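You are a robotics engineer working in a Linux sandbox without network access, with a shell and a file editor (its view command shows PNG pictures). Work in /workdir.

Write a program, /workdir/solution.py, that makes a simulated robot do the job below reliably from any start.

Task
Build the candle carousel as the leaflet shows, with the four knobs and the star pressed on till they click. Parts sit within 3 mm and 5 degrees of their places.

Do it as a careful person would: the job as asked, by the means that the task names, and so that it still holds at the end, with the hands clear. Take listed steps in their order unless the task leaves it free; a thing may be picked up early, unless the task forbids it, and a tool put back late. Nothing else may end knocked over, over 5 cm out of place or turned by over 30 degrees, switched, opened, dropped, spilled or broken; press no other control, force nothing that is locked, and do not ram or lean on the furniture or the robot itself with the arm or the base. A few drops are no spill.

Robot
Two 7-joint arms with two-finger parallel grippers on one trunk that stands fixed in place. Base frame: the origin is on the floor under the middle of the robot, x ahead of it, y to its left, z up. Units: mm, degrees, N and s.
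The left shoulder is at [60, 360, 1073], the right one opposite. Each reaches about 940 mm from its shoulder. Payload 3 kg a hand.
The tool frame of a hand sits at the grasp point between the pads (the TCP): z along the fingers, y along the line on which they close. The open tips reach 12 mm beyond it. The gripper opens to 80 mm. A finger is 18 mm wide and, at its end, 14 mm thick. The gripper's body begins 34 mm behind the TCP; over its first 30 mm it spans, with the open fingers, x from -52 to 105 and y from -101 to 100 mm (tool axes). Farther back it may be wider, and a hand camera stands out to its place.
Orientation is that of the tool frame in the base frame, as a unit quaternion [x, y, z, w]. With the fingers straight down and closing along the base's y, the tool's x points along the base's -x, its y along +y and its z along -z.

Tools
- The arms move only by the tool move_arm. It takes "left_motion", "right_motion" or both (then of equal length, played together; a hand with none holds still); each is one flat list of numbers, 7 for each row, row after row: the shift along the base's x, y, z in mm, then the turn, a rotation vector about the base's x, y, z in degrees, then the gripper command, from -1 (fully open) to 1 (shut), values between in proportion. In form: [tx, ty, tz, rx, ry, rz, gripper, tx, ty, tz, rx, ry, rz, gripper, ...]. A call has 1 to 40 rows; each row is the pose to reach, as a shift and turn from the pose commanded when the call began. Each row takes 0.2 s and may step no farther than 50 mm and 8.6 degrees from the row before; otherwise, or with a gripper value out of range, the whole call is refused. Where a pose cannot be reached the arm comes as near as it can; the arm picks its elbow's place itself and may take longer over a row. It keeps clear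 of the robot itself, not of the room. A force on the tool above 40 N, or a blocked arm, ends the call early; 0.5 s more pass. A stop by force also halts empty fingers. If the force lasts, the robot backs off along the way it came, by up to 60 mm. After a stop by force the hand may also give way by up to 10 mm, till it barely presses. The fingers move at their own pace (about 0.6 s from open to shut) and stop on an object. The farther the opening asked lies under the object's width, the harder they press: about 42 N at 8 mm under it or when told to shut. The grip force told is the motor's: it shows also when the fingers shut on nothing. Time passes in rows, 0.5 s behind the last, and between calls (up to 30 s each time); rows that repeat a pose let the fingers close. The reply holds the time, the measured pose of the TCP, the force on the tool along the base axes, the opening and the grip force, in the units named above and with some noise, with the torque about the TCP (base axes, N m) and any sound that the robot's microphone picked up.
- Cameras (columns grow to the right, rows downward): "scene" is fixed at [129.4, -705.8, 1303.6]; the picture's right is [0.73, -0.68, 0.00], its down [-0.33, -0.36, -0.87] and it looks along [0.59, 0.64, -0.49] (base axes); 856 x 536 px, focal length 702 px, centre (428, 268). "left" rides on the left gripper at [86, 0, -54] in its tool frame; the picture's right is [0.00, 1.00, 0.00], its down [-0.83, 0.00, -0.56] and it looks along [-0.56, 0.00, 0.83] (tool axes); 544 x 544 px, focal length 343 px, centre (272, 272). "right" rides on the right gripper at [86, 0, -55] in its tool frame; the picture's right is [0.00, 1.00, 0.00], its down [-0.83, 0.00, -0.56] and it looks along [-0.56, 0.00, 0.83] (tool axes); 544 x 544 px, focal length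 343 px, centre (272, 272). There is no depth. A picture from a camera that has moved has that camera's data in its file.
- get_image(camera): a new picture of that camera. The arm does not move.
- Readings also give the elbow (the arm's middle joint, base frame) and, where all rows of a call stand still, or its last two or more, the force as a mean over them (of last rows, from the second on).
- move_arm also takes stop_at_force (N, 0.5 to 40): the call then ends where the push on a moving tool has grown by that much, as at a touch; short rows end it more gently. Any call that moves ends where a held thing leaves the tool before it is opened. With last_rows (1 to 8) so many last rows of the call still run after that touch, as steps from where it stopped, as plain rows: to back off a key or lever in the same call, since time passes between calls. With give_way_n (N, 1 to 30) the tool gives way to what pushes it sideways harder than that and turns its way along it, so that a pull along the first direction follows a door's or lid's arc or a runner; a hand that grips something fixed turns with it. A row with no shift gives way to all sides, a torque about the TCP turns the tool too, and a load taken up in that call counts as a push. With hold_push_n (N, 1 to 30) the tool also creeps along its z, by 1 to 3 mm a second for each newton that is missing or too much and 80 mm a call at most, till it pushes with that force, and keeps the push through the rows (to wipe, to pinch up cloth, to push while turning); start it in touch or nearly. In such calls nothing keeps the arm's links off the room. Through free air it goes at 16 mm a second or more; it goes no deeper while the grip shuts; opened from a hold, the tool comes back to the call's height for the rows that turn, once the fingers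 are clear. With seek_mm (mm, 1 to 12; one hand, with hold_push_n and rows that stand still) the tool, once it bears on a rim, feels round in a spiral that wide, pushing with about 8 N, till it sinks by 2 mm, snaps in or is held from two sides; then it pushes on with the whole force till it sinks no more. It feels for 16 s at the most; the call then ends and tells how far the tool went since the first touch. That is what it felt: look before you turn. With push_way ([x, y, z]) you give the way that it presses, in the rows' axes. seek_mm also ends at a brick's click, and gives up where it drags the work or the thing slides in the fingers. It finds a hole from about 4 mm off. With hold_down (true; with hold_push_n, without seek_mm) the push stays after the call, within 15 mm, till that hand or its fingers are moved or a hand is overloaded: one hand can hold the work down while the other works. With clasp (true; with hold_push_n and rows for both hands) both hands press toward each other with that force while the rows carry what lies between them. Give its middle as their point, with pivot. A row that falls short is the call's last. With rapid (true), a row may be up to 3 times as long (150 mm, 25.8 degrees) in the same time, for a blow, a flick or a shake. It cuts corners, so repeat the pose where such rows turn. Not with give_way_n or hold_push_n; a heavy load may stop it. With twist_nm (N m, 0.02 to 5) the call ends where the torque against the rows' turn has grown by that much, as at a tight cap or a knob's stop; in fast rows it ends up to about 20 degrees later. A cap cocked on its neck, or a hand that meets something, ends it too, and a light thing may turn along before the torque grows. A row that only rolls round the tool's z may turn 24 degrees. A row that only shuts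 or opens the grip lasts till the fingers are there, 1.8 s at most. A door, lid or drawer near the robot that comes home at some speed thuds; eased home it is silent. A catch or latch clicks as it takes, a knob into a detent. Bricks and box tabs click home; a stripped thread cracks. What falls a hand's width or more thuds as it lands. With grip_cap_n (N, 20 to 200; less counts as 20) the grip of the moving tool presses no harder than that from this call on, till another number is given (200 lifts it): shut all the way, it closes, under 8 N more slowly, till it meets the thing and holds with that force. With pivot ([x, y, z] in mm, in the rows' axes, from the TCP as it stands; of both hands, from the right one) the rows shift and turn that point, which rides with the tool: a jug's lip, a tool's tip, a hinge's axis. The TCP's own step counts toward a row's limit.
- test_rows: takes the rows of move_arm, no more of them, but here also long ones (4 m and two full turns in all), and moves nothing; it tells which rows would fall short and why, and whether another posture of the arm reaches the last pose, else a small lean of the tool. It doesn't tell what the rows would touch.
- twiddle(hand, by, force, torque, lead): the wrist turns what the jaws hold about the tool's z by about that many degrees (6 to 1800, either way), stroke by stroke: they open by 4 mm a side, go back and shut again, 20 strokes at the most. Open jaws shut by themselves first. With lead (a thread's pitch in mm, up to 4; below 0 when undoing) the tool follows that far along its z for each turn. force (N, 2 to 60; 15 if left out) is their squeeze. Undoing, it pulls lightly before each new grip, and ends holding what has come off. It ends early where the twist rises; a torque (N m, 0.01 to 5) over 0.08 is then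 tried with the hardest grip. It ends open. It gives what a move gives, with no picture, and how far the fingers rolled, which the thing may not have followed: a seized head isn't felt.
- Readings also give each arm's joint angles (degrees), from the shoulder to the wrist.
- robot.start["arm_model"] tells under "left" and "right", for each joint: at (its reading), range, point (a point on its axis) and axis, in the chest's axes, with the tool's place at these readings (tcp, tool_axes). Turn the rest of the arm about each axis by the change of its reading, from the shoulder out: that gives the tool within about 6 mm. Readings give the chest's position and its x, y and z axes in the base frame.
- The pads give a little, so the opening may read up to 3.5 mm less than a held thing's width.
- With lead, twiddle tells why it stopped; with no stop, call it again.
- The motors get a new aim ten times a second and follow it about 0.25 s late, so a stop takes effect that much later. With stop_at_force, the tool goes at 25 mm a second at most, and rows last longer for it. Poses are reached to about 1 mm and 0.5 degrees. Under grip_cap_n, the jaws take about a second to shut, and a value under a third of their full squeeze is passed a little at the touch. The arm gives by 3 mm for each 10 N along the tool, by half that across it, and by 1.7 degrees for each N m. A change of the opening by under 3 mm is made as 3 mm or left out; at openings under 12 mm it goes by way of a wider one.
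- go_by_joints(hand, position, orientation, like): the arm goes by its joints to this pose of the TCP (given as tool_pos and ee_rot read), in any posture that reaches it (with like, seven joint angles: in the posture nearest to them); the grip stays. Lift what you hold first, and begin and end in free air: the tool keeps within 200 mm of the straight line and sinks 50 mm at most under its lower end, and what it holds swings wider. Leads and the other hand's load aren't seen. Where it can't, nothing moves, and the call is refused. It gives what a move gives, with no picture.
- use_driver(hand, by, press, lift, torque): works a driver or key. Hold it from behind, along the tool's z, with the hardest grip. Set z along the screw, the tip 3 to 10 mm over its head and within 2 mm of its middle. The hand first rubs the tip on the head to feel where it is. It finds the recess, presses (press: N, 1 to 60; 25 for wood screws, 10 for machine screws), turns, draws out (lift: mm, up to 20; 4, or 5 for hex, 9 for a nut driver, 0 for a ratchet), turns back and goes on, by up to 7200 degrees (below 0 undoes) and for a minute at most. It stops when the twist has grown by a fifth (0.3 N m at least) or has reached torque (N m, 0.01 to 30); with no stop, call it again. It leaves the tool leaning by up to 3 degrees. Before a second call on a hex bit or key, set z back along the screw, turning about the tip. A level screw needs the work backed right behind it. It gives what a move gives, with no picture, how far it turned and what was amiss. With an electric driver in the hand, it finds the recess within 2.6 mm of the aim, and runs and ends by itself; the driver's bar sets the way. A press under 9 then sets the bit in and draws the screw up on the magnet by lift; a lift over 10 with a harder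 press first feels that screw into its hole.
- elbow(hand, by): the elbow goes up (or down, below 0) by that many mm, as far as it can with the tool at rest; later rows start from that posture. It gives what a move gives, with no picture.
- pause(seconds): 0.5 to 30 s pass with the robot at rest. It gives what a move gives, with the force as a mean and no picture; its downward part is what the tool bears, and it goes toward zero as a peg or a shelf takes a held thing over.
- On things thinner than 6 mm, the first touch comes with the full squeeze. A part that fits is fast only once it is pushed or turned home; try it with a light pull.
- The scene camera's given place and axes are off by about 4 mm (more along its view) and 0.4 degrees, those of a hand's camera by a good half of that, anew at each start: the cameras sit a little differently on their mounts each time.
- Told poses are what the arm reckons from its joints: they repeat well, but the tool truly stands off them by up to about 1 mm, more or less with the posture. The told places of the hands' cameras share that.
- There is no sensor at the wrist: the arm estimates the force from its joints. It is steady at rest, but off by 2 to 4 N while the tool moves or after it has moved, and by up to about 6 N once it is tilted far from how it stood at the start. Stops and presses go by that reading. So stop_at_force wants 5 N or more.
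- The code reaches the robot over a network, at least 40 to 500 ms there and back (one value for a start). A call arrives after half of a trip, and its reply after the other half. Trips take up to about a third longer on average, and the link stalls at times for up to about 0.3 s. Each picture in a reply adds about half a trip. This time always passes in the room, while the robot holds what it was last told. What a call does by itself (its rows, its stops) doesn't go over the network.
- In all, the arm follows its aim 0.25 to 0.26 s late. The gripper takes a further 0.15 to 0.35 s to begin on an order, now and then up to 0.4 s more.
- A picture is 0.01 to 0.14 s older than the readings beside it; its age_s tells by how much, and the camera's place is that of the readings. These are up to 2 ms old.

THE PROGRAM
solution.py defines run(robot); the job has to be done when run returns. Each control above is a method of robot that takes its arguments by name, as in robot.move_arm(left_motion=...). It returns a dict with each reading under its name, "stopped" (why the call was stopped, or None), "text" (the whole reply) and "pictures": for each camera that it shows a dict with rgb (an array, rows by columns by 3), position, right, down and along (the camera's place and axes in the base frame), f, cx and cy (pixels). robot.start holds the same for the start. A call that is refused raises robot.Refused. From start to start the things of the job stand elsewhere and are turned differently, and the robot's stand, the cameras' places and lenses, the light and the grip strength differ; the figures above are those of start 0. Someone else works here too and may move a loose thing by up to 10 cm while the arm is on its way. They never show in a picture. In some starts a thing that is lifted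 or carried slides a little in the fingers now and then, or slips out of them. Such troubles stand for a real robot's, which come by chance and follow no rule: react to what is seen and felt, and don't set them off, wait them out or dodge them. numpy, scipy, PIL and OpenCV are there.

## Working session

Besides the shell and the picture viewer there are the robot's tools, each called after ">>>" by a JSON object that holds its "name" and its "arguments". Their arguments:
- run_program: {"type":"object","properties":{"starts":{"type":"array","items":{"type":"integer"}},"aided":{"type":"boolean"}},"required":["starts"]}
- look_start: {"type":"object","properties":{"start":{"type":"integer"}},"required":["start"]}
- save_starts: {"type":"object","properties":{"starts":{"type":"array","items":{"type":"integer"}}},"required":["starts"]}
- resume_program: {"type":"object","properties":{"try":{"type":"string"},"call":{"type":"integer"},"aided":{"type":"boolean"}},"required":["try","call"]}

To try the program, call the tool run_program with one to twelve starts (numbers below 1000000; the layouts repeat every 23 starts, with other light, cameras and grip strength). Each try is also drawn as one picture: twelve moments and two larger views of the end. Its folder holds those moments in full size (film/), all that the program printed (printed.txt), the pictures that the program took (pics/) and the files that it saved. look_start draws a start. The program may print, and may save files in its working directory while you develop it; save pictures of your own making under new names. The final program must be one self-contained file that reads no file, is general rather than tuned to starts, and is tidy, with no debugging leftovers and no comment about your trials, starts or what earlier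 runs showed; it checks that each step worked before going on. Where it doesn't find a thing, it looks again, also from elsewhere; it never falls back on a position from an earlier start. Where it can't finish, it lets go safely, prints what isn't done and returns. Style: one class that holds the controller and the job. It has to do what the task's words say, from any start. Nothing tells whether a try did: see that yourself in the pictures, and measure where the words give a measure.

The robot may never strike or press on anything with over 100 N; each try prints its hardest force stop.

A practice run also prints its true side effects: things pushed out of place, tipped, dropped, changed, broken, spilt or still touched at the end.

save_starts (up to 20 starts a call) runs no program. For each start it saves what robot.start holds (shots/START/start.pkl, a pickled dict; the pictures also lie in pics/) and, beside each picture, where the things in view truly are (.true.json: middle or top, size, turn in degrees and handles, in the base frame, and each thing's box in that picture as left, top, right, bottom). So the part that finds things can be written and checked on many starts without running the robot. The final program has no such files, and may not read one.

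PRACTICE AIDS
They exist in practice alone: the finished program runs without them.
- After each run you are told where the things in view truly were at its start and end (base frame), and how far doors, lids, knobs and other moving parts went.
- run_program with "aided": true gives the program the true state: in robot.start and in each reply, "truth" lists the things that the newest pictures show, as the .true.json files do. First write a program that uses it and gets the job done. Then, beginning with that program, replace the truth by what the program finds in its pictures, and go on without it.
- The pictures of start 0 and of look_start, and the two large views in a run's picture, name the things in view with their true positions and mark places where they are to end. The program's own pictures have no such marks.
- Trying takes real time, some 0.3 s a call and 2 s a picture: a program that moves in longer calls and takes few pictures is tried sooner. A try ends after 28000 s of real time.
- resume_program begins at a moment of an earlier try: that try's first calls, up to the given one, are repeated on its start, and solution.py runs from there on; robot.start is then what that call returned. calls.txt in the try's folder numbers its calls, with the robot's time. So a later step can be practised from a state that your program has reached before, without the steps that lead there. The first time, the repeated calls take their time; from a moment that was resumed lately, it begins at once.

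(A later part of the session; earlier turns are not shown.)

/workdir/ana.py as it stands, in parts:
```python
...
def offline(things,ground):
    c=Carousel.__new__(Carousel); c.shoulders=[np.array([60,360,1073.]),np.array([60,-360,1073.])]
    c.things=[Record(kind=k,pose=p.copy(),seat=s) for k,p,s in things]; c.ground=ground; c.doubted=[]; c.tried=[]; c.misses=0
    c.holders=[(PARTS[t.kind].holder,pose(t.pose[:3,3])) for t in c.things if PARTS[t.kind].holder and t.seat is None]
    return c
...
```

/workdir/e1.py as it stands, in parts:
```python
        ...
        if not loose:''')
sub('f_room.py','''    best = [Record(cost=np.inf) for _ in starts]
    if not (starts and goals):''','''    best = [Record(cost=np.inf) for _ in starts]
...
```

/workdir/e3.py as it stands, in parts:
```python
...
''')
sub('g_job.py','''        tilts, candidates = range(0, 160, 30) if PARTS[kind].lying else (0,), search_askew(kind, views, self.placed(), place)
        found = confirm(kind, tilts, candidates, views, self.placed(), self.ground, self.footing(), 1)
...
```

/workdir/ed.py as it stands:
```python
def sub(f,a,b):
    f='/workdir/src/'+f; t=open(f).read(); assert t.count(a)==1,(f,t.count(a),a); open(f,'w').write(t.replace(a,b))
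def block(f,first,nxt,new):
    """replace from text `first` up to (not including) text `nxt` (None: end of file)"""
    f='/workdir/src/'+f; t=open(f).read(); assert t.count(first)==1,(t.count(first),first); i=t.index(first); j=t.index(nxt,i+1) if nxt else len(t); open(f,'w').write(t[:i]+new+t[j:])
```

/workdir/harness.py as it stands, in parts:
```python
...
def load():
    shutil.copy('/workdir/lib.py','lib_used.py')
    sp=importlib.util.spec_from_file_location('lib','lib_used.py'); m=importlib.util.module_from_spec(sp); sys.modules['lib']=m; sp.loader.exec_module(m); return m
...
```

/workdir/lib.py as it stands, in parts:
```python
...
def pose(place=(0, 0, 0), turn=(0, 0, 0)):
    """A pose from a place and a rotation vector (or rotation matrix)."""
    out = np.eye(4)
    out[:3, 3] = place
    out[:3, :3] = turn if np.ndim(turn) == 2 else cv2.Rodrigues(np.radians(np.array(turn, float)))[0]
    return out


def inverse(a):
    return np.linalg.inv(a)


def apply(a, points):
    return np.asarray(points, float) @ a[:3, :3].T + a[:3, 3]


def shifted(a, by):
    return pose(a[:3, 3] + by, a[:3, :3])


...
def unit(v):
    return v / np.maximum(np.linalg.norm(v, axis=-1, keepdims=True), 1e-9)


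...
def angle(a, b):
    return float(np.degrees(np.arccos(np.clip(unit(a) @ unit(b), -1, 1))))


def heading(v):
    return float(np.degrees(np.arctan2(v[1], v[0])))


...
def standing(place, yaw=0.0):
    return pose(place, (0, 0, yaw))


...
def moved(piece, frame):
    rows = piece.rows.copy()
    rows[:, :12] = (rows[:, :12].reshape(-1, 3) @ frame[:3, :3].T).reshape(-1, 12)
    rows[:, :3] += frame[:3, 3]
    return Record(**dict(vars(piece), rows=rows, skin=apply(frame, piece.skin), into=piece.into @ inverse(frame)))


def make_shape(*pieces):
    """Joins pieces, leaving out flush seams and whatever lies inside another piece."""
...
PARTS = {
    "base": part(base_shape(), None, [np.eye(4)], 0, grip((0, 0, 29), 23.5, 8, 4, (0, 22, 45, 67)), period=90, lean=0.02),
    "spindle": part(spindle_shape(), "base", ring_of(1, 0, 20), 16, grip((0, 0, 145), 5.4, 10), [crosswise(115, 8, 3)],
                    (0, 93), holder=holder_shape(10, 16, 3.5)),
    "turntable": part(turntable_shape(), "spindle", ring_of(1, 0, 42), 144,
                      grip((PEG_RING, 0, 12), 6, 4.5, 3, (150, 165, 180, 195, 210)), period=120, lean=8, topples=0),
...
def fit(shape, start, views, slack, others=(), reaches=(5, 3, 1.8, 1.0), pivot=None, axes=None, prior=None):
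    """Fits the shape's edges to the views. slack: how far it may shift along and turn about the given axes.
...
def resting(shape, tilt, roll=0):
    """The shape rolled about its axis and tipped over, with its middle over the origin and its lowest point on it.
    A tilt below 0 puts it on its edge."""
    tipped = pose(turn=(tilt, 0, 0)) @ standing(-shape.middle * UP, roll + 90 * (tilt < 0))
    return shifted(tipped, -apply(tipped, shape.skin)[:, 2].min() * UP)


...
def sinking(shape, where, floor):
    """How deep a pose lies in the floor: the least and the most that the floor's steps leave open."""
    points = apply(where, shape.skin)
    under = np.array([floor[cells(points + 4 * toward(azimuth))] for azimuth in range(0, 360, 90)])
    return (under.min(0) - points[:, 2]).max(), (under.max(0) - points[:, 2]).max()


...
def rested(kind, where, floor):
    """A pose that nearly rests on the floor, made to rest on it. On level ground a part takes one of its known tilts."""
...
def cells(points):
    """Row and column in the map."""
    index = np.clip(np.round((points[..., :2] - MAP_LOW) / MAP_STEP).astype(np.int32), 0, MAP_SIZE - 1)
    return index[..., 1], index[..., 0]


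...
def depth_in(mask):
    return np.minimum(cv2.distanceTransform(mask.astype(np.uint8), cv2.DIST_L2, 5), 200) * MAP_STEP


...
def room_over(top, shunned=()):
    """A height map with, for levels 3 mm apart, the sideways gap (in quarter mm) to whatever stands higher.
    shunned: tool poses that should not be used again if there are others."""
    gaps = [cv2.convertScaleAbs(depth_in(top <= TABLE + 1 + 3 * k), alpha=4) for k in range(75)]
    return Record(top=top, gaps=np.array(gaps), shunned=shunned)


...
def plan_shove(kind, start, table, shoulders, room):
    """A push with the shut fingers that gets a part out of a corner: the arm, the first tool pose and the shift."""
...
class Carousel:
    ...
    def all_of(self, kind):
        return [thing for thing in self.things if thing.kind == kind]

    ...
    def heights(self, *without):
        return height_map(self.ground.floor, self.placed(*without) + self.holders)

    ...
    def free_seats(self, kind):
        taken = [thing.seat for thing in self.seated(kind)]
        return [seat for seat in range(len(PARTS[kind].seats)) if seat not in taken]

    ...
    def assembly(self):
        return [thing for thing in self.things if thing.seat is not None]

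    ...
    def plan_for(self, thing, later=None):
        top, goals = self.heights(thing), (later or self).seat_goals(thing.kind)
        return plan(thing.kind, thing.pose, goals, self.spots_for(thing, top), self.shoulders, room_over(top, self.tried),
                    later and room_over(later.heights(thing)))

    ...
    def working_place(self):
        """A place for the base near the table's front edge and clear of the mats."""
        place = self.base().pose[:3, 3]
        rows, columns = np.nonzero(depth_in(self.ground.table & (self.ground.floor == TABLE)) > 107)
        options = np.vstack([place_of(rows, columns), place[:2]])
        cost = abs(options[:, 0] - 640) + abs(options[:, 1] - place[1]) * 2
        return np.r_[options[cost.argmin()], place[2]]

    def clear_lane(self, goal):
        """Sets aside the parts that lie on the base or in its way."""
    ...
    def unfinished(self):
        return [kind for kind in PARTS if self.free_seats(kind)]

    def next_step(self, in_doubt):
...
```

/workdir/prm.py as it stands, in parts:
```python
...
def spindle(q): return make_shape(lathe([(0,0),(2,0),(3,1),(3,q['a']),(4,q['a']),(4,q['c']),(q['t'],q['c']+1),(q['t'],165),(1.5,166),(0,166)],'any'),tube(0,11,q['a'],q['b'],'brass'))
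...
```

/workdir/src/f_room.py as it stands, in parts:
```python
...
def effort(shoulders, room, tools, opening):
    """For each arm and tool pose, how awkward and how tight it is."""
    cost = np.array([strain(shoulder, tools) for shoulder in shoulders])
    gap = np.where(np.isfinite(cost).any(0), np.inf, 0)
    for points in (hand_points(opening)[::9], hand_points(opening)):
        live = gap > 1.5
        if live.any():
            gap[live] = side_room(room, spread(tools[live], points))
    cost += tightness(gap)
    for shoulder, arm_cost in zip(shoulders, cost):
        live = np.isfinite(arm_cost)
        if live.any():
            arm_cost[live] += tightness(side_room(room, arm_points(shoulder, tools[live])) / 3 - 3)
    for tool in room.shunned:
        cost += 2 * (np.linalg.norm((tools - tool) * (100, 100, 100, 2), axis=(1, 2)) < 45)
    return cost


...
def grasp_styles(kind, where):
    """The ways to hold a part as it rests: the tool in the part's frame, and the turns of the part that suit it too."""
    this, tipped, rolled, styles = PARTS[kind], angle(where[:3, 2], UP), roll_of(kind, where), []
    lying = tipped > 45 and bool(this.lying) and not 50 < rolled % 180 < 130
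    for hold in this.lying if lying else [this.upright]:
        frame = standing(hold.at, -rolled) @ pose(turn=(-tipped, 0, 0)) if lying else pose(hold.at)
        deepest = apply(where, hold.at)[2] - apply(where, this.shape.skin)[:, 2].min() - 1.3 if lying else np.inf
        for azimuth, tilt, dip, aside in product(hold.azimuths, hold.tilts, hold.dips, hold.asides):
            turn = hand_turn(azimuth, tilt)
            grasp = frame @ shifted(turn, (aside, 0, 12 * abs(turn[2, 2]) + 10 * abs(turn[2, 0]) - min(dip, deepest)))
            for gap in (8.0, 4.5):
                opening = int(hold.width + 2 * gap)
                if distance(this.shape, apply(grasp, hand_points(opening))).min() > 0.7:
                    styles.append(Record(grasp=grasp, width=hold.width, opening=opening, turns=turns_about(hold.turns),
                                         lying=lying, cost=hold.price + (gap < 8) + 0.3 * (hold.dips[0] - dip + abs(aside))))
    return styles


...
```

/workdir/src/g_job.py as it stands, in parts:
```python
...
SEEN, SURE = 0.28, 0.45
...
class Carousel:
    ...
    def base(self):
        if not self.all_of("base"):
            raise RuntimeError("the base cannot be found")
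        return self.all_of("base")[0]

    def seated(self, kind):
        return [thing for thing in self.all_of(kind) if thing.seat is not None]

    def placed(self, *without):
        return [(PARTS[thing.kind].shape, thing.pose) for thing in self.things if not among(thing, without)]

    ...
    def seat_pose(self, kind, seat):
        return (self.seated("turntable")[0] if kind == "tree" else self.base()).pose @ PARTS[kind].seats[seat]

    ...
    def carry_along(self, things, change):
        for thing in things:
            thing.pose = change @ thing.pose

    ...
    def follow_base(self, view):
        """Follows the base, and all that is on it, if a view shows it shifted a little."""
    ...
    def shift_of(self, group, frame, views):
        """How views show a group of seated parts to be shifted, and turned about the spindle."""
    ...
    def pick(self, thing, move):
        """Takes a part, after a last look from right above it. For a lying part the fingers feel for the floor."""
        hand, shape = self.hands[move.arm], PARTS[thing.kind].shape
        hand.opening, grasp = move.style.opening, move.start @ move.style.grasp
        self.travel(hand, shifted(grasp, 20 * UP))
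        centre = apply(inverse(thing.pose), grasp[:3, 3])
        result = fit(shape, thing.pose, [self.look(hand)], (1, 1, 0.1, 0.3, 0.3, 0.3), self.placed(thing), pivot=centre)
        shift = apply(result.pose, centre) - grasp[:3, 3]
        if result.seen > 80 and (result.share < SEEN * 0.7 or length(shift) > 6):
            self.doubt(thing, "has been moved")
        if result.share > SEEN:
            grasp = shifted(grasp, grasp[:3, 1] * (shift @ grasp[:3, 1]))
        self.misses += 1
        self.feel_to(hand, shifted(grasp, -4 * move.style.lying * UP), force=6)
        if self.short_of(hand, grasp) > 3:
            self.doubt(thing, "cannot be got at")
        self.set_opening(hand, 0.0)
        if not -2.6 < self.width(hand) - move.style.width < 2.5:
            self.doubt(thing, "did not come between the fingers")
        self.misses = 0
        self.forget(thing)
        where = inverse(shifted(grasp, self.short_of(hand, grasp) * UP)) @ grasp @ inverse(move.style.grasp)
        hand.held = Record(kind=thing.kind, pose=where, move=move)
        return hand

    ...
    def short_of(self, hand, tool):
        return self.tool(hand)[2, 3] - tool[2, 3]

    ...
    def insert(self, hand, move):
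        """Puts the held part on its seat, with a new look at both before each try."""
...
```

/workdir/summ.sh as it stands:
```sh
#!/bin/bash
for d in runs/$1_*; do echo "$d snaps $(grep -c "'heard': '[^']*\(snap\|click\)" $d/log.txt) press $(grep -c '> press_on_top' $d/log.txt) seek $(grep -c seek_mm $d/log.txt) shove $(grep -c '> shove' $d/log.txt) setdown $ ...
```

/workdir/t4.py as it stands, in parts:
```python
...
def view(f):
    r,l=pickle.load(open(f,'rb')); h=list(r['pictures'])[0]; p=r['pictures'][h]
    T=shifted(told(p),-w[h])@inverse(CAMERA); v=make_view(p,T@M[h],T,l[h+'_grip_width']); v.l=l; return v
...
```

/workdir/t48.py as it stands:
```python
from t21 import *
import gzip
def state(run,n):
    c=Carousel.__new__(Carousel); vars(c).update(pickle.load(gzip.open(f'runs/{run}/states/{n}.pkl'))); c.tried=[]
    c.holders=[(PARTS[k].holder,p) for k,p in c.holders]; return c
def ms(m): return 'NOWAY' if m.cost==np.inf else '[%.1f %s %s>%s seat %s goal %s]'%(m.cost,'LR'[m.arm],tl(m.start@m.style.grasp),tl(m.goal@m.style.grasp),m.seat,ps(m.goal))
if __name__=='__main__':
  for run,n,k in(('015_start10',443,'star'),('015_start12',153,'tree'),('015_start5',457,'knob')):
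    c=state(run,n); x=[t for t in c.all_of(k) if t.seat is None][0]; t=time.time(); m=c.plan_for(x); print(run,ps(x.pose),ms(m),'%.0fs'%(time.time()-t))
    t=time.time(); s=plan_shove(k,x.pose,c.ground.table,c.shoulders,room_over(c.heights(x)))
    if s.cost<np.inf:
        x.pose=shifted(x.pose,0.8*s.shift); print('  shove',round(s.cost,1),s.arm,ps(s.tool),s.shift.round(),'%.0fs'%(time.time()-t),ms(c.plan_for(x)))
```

View /workdir/v/m.png

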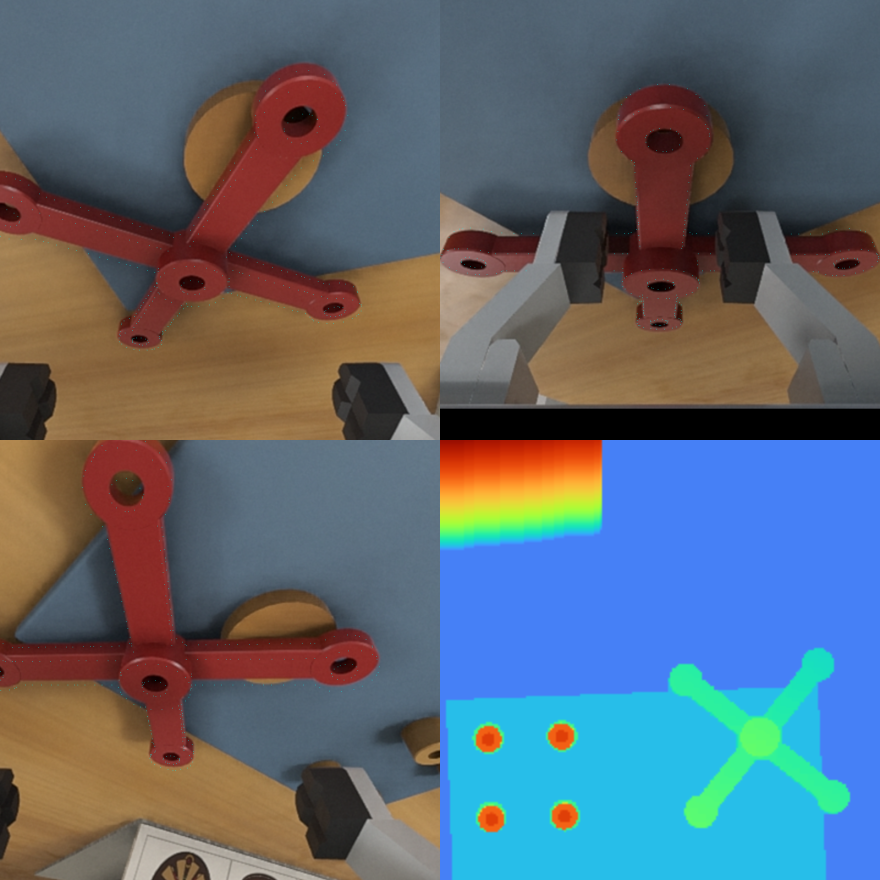

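```bash
cd /workdir; cat > /tmp/e.py <<'EOF'
import sys; sys.path.insert(0,'/workdir')
from ed import *
sub('f_room.py','''                                         lying=lying, cost=hold.price + (gap < 8) + 0.3 * (hold.dips[0] - dip + abs(aside))))''','''                                         lying=lying, spare=max(min(dip, deepest) - hold.dips[-1], 3),
                                         cost=hold.price + (gap < 8) + 0.3 * (hold.dips[0] - dip + abs(aside))))''')
sub('g_job.py','if self.short_of(hand, grasp) > 3:','if self.short_of(hand, grasp) > move.style.spare:')
sub('f_room.py','''        cost += 2 * (np.linalg.norm((tools - tool) * (100, 100, 100, 2), axis=(1, 2)) < 45)
''','''        cost += 1.5 * (np.linalg.norm((tools - tool) * (100, 100, 100, 2), axis=(1, 2)) < 45)
        cost += 0.6 * (np.linalg.norm((tools - tool)[:, :2, 3], axis=1) < 6)
''')
EOF
python /tmp/e.py; python build.py; for s in 68 56; do n=$(grep -n '!! inspect\|!! insert' runs/036_start$s/log.txt | head -1 | cut -d: -f1); echo == $s; ./lg.sh 036_start$s $((n-22)) $n 170; done; python - <<'EOF'
from ana import *
ims=[cv2.imread(sorted(glob.glob(f'runs/036_start{s}/film/*.png'))[-1])[...,::-1] for s in (50,57,51,68,56,63,58)]
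print(ims[0].shape); 
EOF
ls runs/036_start50 runs/036_start50/film
```

```text
== 68
  #126 340s l n3 d(0.0 0.0 0.0) -> [633.0, 150.9, 815.8] F[2.0, 2.0, -2.2] w40.6  
  < let_go (633.5 150.1 784.9 | t0.1 az8 yaw-77.5)
  #127 342s l n5 d(0.0 0.0 45.0) -> [632.2, 150.1, 860.9] F[2.5, 2.4, -2.6] w40.6  
    view 38 (632.2 150.6 860.4 | t146.4 az-76 yaw101.8)
  > follow_base .  [521]
     fit follow_base 0.48/3138 (640.6 116.7 739.3 | t0.0 az-126 yaw-88.5) d[ 0.1 -0.3 -0.6]
  < follow_base True
  > check_seat tree(632.6 148.7 786.9 | t0.3 az48 yaw-77.5) .  [521]
   > stands_at tree(632.6 148.7 786.9 | t0.3 az48 yaw-77.5) .  [521]
    > follow_turntable .  [521]
     fit follow_turntable 0.51/1840 (641.0 115.4 780.7 | t0.5 az90 yaw102.5) d[ 1.  -1.  -0.2]
     fit stands_at 0.55/682 (634.1 146.5 786.6 | t2.9 az102 yaw-77.9) d[ 0.3 -1.3  0.2]
   < stands_at 0.17920259255822657
  < check_seat True
STATE call 128
> advance tree  [522]
 > inspect tree(877.3 251.0 753.9 | t89.7 az21 yaw110.8)  [522]
  #129 349s l n26 d(244.7 103.7 -47.5) -> [877.6, 254.6, 812.7] F[-0.5, 0.0, 0.4] w79.6  
    view 39 (877.6 254.6 812.6 | t155.8 az15 yaw-165.2)
  #131 353s l n14 d(2.0 19.3 0.7) -> [879.7, 273.5, 814.1] F[0.3, 1.1, -0.8] w79.6  
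    view 40 (879.6 273.8 813.9 | t156.2 az-28 yaw150.2)
!! inspect: RuntimeError('the tree is not where it was')
== 56
 < plan_for move[0.0 arm0 seat0 open19 pick(738.1 351.3 779.0 | t180.0 az149 yaw164.0) put(641.4 109.9 947.5 | t180.0 az-61 yaw118.7)]
 > pick star(738.1 351.3 748.0 | t0.0 az-22 yaw164.0) [1746]
  #481 1218s l n11 d(0.9 1.6 -38.0) -> [738.0, 351.5, 799.1] F[-0.7, -0.7, -0.3] w18.5  
    view 136 (738.3 351.3 799.3 | t180.0 az116 yaw164.0)
  #483 1221s l n12 d(0.0 -0.2 -20.1) G6 -> [737.6, 351.1, 779.3] F[0.7, -0.8, 0.2] w18.5  
  #484 1222s l n3 d(0.0 0.0 0.0) -> [737.6, 351.1, 779.2] F[0.5, -0.6, 0.1] w4.1  
     fit pick 0.38/419 (737.5 351.5 748.0 | t0.3 az-175 yaw163.9) d[-0.6  0.2 -0. ]
  #485 1224s l n6 d(0.0 0.0 22.0) -> [737.8, 351.4, 800.6] F[1.3, -2.2, -0.7] w4.1  
 > seat_part left [1762]
  > insert left [1762]
  #486 1229s l n19 d(-96.4 -241.5 186.6) -> [641.3, 109.7, 987.4] F[-1.0, 0.9, -1.0] w4.1  
  #487 1230s l n1 d(0.1 0.2 -0.7) G7.0 -> [641.3, 109.7, 987.5] F[-1.0, 1.0, -1.0] w4.1  
    view 137 (641.6 109.6 987.6 | t179.9 az122 yaw118.8)
     fit measure_held 0.60/309 (642.3 108.1 953.8 | t2.5 az-57 yaw-61.9) d[  6.9 -12.6  -5.4]
   < measure_held True
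    > follow_base .  [1772]
     fit follow_base 0.27/900 (639.2 112.0 738.7 | t0.0 az-139 yaw-92.7) d[-1.1  0.5 -1.3]
    < follow_base False
!! measure_seat: RuntimeError('the base is not where it was')
!! insert: RuntimeError('the base is not where it was')
(400, 640, 3)
runs/036_start50:
__pycache__
calls.txt
film
film.png
lib_used.py
log.txt
pics
printed.txt
solution.py
states
views.pkl

runs/036_start50/film:
00_0s.png
01_43s.png
02_99s.png
03_150s.png
04_214s.png
05_308s.png
06_389s.png
07_541s.png
08_747s.png
09_985s.png
10_1094s.png
11_1237s.png
```

```bash
cd /workdir; cat runs/03[6]_*/log.txt runs/02[12]_*/log.txt runs/015_*/log.txt | grep "fit follow_base" | awk '{split($3,a,"/"); if (a[1]<0.33) print $3}' | sort | tr '\n' ' '; echo; cat runs/03[6]_*/log.txt runs/02[12]_*/log.txt runs/015_*/log.txt | grep -c "fit follow_base"; grep -B1 -A0 "< follow_base False" runs/03[6]_*/log.txt runs/02[12]_*/log.txt runs/015_*/log.txt | grep fit | cut -c1-140
```

```text
0.00/0 0.00/0 0.00/0 0.00/0 0.00/0 0.00/0 0.00/0 0.00/0 0.00/0 0.00/0 0.00/0 0.00/0 0.00/0 0.00/0 0.10/936 0.12/1111 0.13/24 0.16/552 0.16/884 0.16/969 0.17/1361 0.17/854 0.18/1037 0.18/8 0.19/1084 0.20/1439 0.20/1715 0.20/857 0.21/1353 0.22/1047 0.23/1204 0.23/1812 0.23/990 0.24/1813 0.24/997 0.25/1869 0.26/4282 0.27/1023 0.27/1836 0.27/900 0.28/1474 0.29/1503 0.29/3915 0.29/4087 0.29/4424 0.30/4271 0.30/4460 0.31/1636 0.32/3821 0.32/3927 0.32/4269 0.32/4313 0.32/4339 0.32/4428 
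1114
runs/036_start51/log.txt-     fit follow_base 0.28/1474 (634.2 58.9 739.5 | t0.0 az-80 yaw-95.0) d[ 0.2 -0.7 -0.5]
runs/036_start56/log.txt-     fit follow_base 0.12/1111 (637.4 114.1 736.7 | t0.0 az-103 yaw-96.0) d[ 0.7 -1.2 -3.3]
runs/036_start56/log.txt-     fit follow_base 0.27/900 (639.2 112.0 738.7 | t0.0 az-139 yaw-92.7) d[-1.1  0.5 -1.3]
runs/036_start58/log.txt-     fit follow_base 0.22/1047 (640.3 19.2 737.6 | t0.0 az179 yaw-103.0) d[ 0.4 -0.4 -2.4]
runs/036_start58/log.txt-     fit follow_base 0.20/857 (639.9 21.7 742.6 | t0.0 az128 yaw-105.4) d[0.2 0.7 2.6]
runs/036_start63/log.txt-     fit follow_base 0.16/969 (638.3 4.0 739.5 | t0.0 az-51 yaw-90.6) d[-0.2 -0.1 -0.5]
runs/036_start68/log.txt-     fit follow_base 0.27/1836 (640.1 118.0 738.3 | t0.0 az-31 yaw-89.6) d[ 0.2 -0.1 -1.7]
runs/021_start25/log.txt-     fit follow_base 0.20/1715 (638.2 28.3 734.3 | t0.0 az-59 yaw-105.3) d[-0.9 -0.4 -5.7]
runs/021_start27/log.txt-     fit follow_base 0.20/1439 (708.7 65.3 739.6 | t0.0 az-68 yaw-103.9) d[ 0.1 -0.3 -0.4]
runs/021_start34/log.txt-     fit follow_base 0.23/1812 (642.9 -1.6 736.9 | t0.0 az-54 yaw-8.9) d[ 0.1 -0.2 -3.1]
runs/021_start36/log.txt-     fit follow_base 0.16/552 (644.8 5.7 737.4 | t0.0 az-19 yaw-89.0) d[ 0.9 -0.1 -2.6]
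runs/021_start37/log.txt-     fit follow_base 0.23/990 (685.5 -48.7 737.8 | t0.0 az-66 yaw-1.2) d[-0.2 -0.8 -2.2]
runs/021_start39/log.txt-     fit follow_base 0.26/4282 (641.1 30.4 739.2 | t0.0 az-101 yaw-88.3) d[-0.  -0.3 -0.8]
runs/021_start39/log.txt-     fit follow_base 0.27/1023 (641.1 31.0 739.0 | t0.0 az-91 yaw-88.9) d[ 0.1 -0.2 -1. ]
runs/021_start45/log.txt-     fit follow_base 0.24/1813 (639.2 118.5 737.0 | t0.0 az-46 yaw-88.4) d[ 0.1 -0.2 -3. ]
runs/022_start18/log.txt-     fit follow_base 0.10/936 (647.1 48.1 743.0 | t0.0 az85 yaw-79.5) d[ 0.8 -1.9  3. ]
runs/022_start27/log.txt-     fit follow_base 0.18/1037 (686.6 57.5 745.5 | t0.0 az-158 yaw-96.9) d[ 0.5 -1.7  5.5]
runs/022_start36/log.txt-     fit follow_base 0.19/1084 (637.0 43.0 736.6 | t0.0 az-151 yaw-92.8) d[ 0.8 -0.3 -3.4]
runs/022_start40/log.txt-     fit follow_base 0.24/997 (640.2 3.9 739.8 | t0.0 az-9 yaw-91.4) d[-0.1 -0.4 -0.2]
runs/022_start45/log.txt-     fit follow_base 0.25/1869 (639.0 118.7 739.0 | t0.0 az-62 yaw-88.8) d[ 0.  -0.1 -1. ]
runs/015_start1/log.txt-     fit follow_base 0.16/884 (643.1 -75.7 739.7 | t0.0 az-45 yaw-0.2) d[ 0.4 -0.7 -0.3]
runs/015_start10/log.txt-     fit follow_base 0.23/1204 (640.2 108.2 738.7 | t0.0 az6 yaw-91.1) d[-0.2 -0.3 -1.3]
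runs/015_start15/log.txt-     fit follow_base 0.21/1353 (640.5 108.1 739.4 | t0.0 az-120 yaw-90.0) d[ 0.2 -0.4 -0.6]
runs/015_start8/log.txt-     fit follow_base 0.17/1361 (637.9 60.2 737.6 | t0.0 az75 yaw-93.5) d[ 0.3 -0.5 -2.4]
runs/015_start9/log.txt-     fit follow_base 0.17/854 (637.9 -34.6 735.9 | t0.0 az-152 yaw-8.0) d[ 0.8 -2.  -4.1]
```

View /workdir/runs/036_start57/film.png

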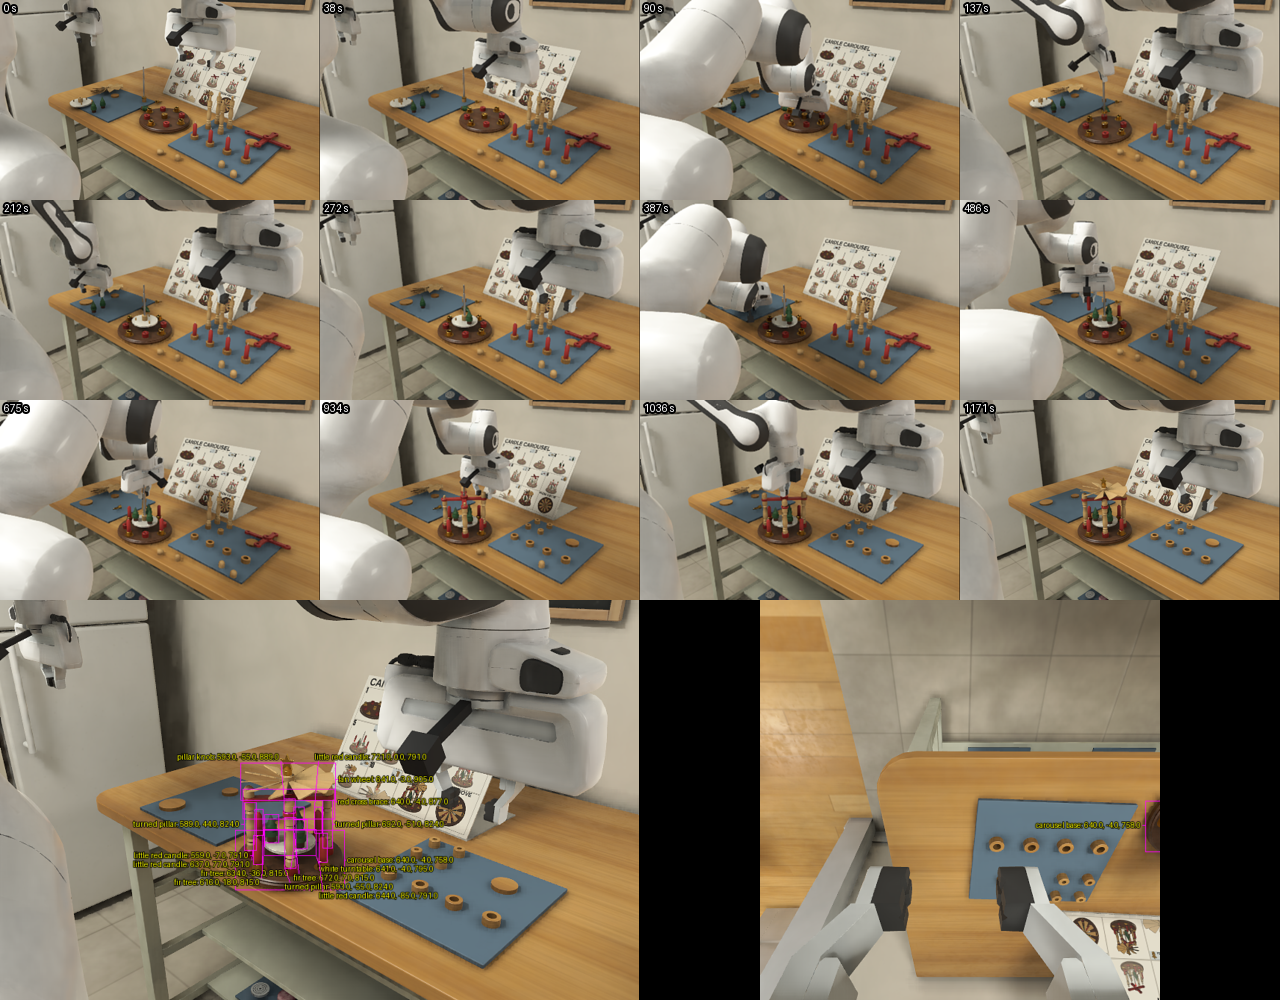

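```bash
cd /workdir; cat > /tmp/e.py <<'EOF'
import sys; sys.path.insert(0,'/workdir')
from ed import *
block('g_job.py','    def shift_of(','    def stands_at','''    def shift_of(self, group, frame, views):
        """Whether views show a group of seated parts, and how it is shifted and turned about the spindle."""
        spins = group[0].kind in ("turntable", "fan")
        shape = make_shape(*[moved(piece, inverse(frame) @ thing.pose)
                             for thing in group for piece in PARTS[thing.kind].shape.pieces])
        result = max((fit(shape, frame @ standing((0, 0, 0), yaw), views, (0.8, 0.8, 0.5, 0.5, 0.5, 6 if spins else 0.7),
                          self.placed(*group), pivot=(0, 0, 0)) for yaw in (range(-27, 28, 9) if spins else (0,))),
                     key=lambda option: option.score)
        return result.share > SEEN, result.pose @ inverse(frame) if result.share > SEEN else np.eye(4)

    def follow_turntable(self, views):
        group = self.seated("turntable") + self.seated("tree")
        self.carry_along(group, self.shift_of(group, group[0].pose, views)[1])

    def measure_seat(self, kind, seat, view):
        """The seat's pose as its host shows it. A flat view does not tell how far off the host is."""
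        base_seen, host_seen, shift = self.follow_base(view), False, np.eye(4)
        if kind == "tree":
            self.follow_turntable([view])
        hosts, expected = self.seated(PARTS[kind].host), self.seat_pose(kind, seat)
        if hosts[0].kind not in ("base", "turntable"):
            host_seen, shift = self.shift_of(hosts, hosts[0].pose if len(hosts) == 1 else self.base().pose, [view])
        if not (base_seen or host_seen):
            raise RuntimeError("the base is not where it was")
        seen, sight = shift @ expected, unit(expected[:3, 3] - view.pose[:3, 3])
        return seen if sight[2] < -0.5 else shifted(seen, sight * (sight @ (expected - seen)[:3, 3]))

''')
EOF
python /tmp/e.py; python build.py; cat runs/036_*/log.txt | grep "fit measure_seat" | awk '{print $3}' | sort | head -20 | tr '\n' ' '; n=$(grep -n '!! inspect' runs/036_start68/log.txt | head -1 | cut -d: -f1); grep -n "stock tree\|= tree" runs/036_start68/log.txt | cut -c1-120
```

```text
0.00/0 0.00/0 0.00/0 0.00/0 0.42/194 0.45/1895 0.45/192 0.45/621 0.46/224 0.50/3447 0.53/636 0.53/642 0.54/2111 0.54/640 0.55/614 0.56/1218 0.56/1633 0.56/630 0.56/643 0.59/1668 30:   stock tree(821.5 374.5 748.8 | t2.6 az177 yaw0.0) seat None
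31:   stock tree(658.3 539.4 740.2 | t1.1 az-145 yaw-0.0) seat None
32:   stock tree(877.3 251.0 753.9 | t89.7 az21 yaw110.8) seat None
194:   = tree(657.9 538.9 740.0 | t0.0 az-15 yaw0.0)
252:   = tree(820.0 374.2 748.0 | t0.0 az161 yaw-0.0)
325:   stock tree(672.0 105.5 787.9 | t0.5 az86 yaw-167.4) seat 2
326:   stock tree(633.2 147.9 787.5 | t0.5 az86 yaw-78.0) seat 0
342:   stock tree(849.6 152.4 757.4 | t99.7 az152 yaw-118.5) seat None
352:   = tree(850.1 151.5 756.0 | t99.4 az151 yaw-119.0)
```

```bash
cd /workdir; cat t62.py | head -5; cat > t84.py <<'EOF'
# synthetic layouts: re-drop star, a tree, two knobs at random; dry run of the planner
from t48 import *
RUNS=list({int(r.split('start')[1])%23:os.path.basename(r) for r in sorted(glob.glob('runs/01[45]_*')+glob.glob('runs/02[12]_*'))}.values())
import functools
@functools.lru_cache(2)
def stock(run):
    f=open(f'/workdir/runs/{run}/views.pkl','rb')
    while True:
        r=pickle.load(f)
        if r[0]=='stock': return r[1:]
def scene(seed):
    rng=np.random.default_rng(seed); run=RUNS[seed%len(RUNS)]; c=offline(*stock(run)); c.early_moves=0; c.base_in_reach=True
    for x in c.things:
        if PARTS[x.kind].topples: x.pose=rested(x.kind,x.pose,c.ground.floor)
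    by=c.base().pose[1,3]; inland=depth_in(c.ground.table)
    for x in c.all_of('star')+c.all_of('tree')[:1]+c.all_of('knob')[:2]:
        sh=PARTS[x.kind].shape; top=c.heights(x); tilt=PARTS[x.kind].tilts[1 if x.kind!='knob' else 2]
        for k in range(300):
            p=np.array([rng.uniform(560,890),by+(rng.uniform(-470,-110) if x.kind=='knob' else rng.uniform(110,470)),0]); p[2]=c.ground.floor[cells(p)]
            w=standing(p,rng.uniform(0,360))@resting(sh,tilt,rng.choice([-8.7,8.7]) if x.kind=='star' else 0); pts=apply(w,sh.skin)
            if p[2]<750 and (top[cells(pts)]<pts[:,2]+0.5).all() and inland[cells(p)]>20 and top[cells(pts[pts[:,2]<p[2]+1.5])].min()>p[2]-1: x.pose=w; break
    return c,run,rng
def dry(seed):
    c,run,rng=scene(seed); log=[]; t0=time.time()
    def move_on(x,later=None):
        if not PARTS[x.kind].topples:
            x.seat=c.free_seats(x.kind)[0]; x.pose=c.seat_pose(x.kind,x.seat); c.tried=[]; return True
        m=c.plan_for(x,later)
        if m.cost==np.inf:
            s=plan_shove(x.kind,x.pose,c.ground.table,c.shoulders,room_over(c.heights(x),c.tried))
            if s.cost==np.inf: log.append(f'NOWAY({x.kind} {ps(x.pose)})'); return False
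            c.tried.append(s.tool); x.pose=shifted(x.pose,0.8*s.shift); x.pose=shifted(x.pose,sinking(PARTS[x.kind].shape,x.pose,c.ground.floor)[0]*UP); log.append(f'SH({x.kind})'); return True
        if m.seat is None or m.cost>9: log.append('%s%s:%.0f%s'%('E-' if later else '',x.kind,m.cost,'' if m.seat is not None else '>t%d'%angle(m.goal[:3,2],UP)))
        c.tried=[] if m.seat is not None else c.tried+[m.start@m.style.grasp,m.goal@m.style.grasp]
        x.pose,x.seat=m.goal,m.seat
        if m.seat is None and m.goal[2,2]>0.7: x.pose=standing((*m.goal[:2,3],c.ground.floor[cells(m.goal[:3,3])]),heading(m.goal[:3,0]))
        elif m.seat is None: x.pose=shifted(x.pose,sinking(PARTS[x.kind].shape,x.pose,c.ground.floor)[0]*UP); x.pose=rested(x.kind,x.pose,c.ground.floor)
        if m.seat is None:
            mid=apply(x.pose,PARTS[x.kind].shape.middle); x.pose=standing(mid+rng.normal(0,1.5,3)*(1,1,0),rng.normal(0,3))@pose(-mid)@x.pose
        return True
    c.move_on=move_on; c.inspect=lambda x:None; pf=c.plan_for
    c.plan_for=lambda x,later=None: pf(x,later) if PARTS[x.kind].topples else Record(cost=0)
    goal=c.working_place(); c.clear_lane(goal); c.base().pose=pose(goal,c.base().pose[:3,:3]); tries=np.zeros(30)
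    try:
        while c.unfinished() and tries[len(c.assembly())]<12: tries[len(c.assembly())]+=1; c.next_step(False)
    except RuntimeError as e: pass
    return '%d %s %.0fs %s %s'%(seed,run,time.time()-t0,'FAIL '+c.unfinished()[0] if c.unfinished() else 'ok',' '.join(log))
if __name__=='__main__':
    for s in eval(sys.argv[1]): print(dry(s),flush=True)
EOF
timeout 200 python t84.py "range(2)"; nohup nice -n 19 python t84.py "range(2,90)" > /tmp/syn.txt 2>&1 &
```

```text
from t48 import *
def sh(c,x,n=3):
    x=Record(**vars(x)); c.things=[t for t in c.things if length((t.pose-x.pose)[:3,3])>1e-6]+[x]
    for k in range(n):
        t=time.time(); m=c.plan_for(x); print('  ',ps(x.pose),ms(m),'%.0fs'%(time.time()-t))
0 014_start0 98s ok tree:11 NOWAY(knob (845.4 -179.9 757.5 | t90.0 az39 yaw128.8)) knob:10>t90 SH(knob) knob:15>t90 star:13>t103 star:10>t8
1 022_start36 61s FAIL knob NOWAY(knob (894.0 -118.9 749.5 | t90.0 az171 yaw-99.1)) SH(knob) NOWAY(knob (885.2 -103.6 749.5 | t90.0 az171 yaw-99.1))
```

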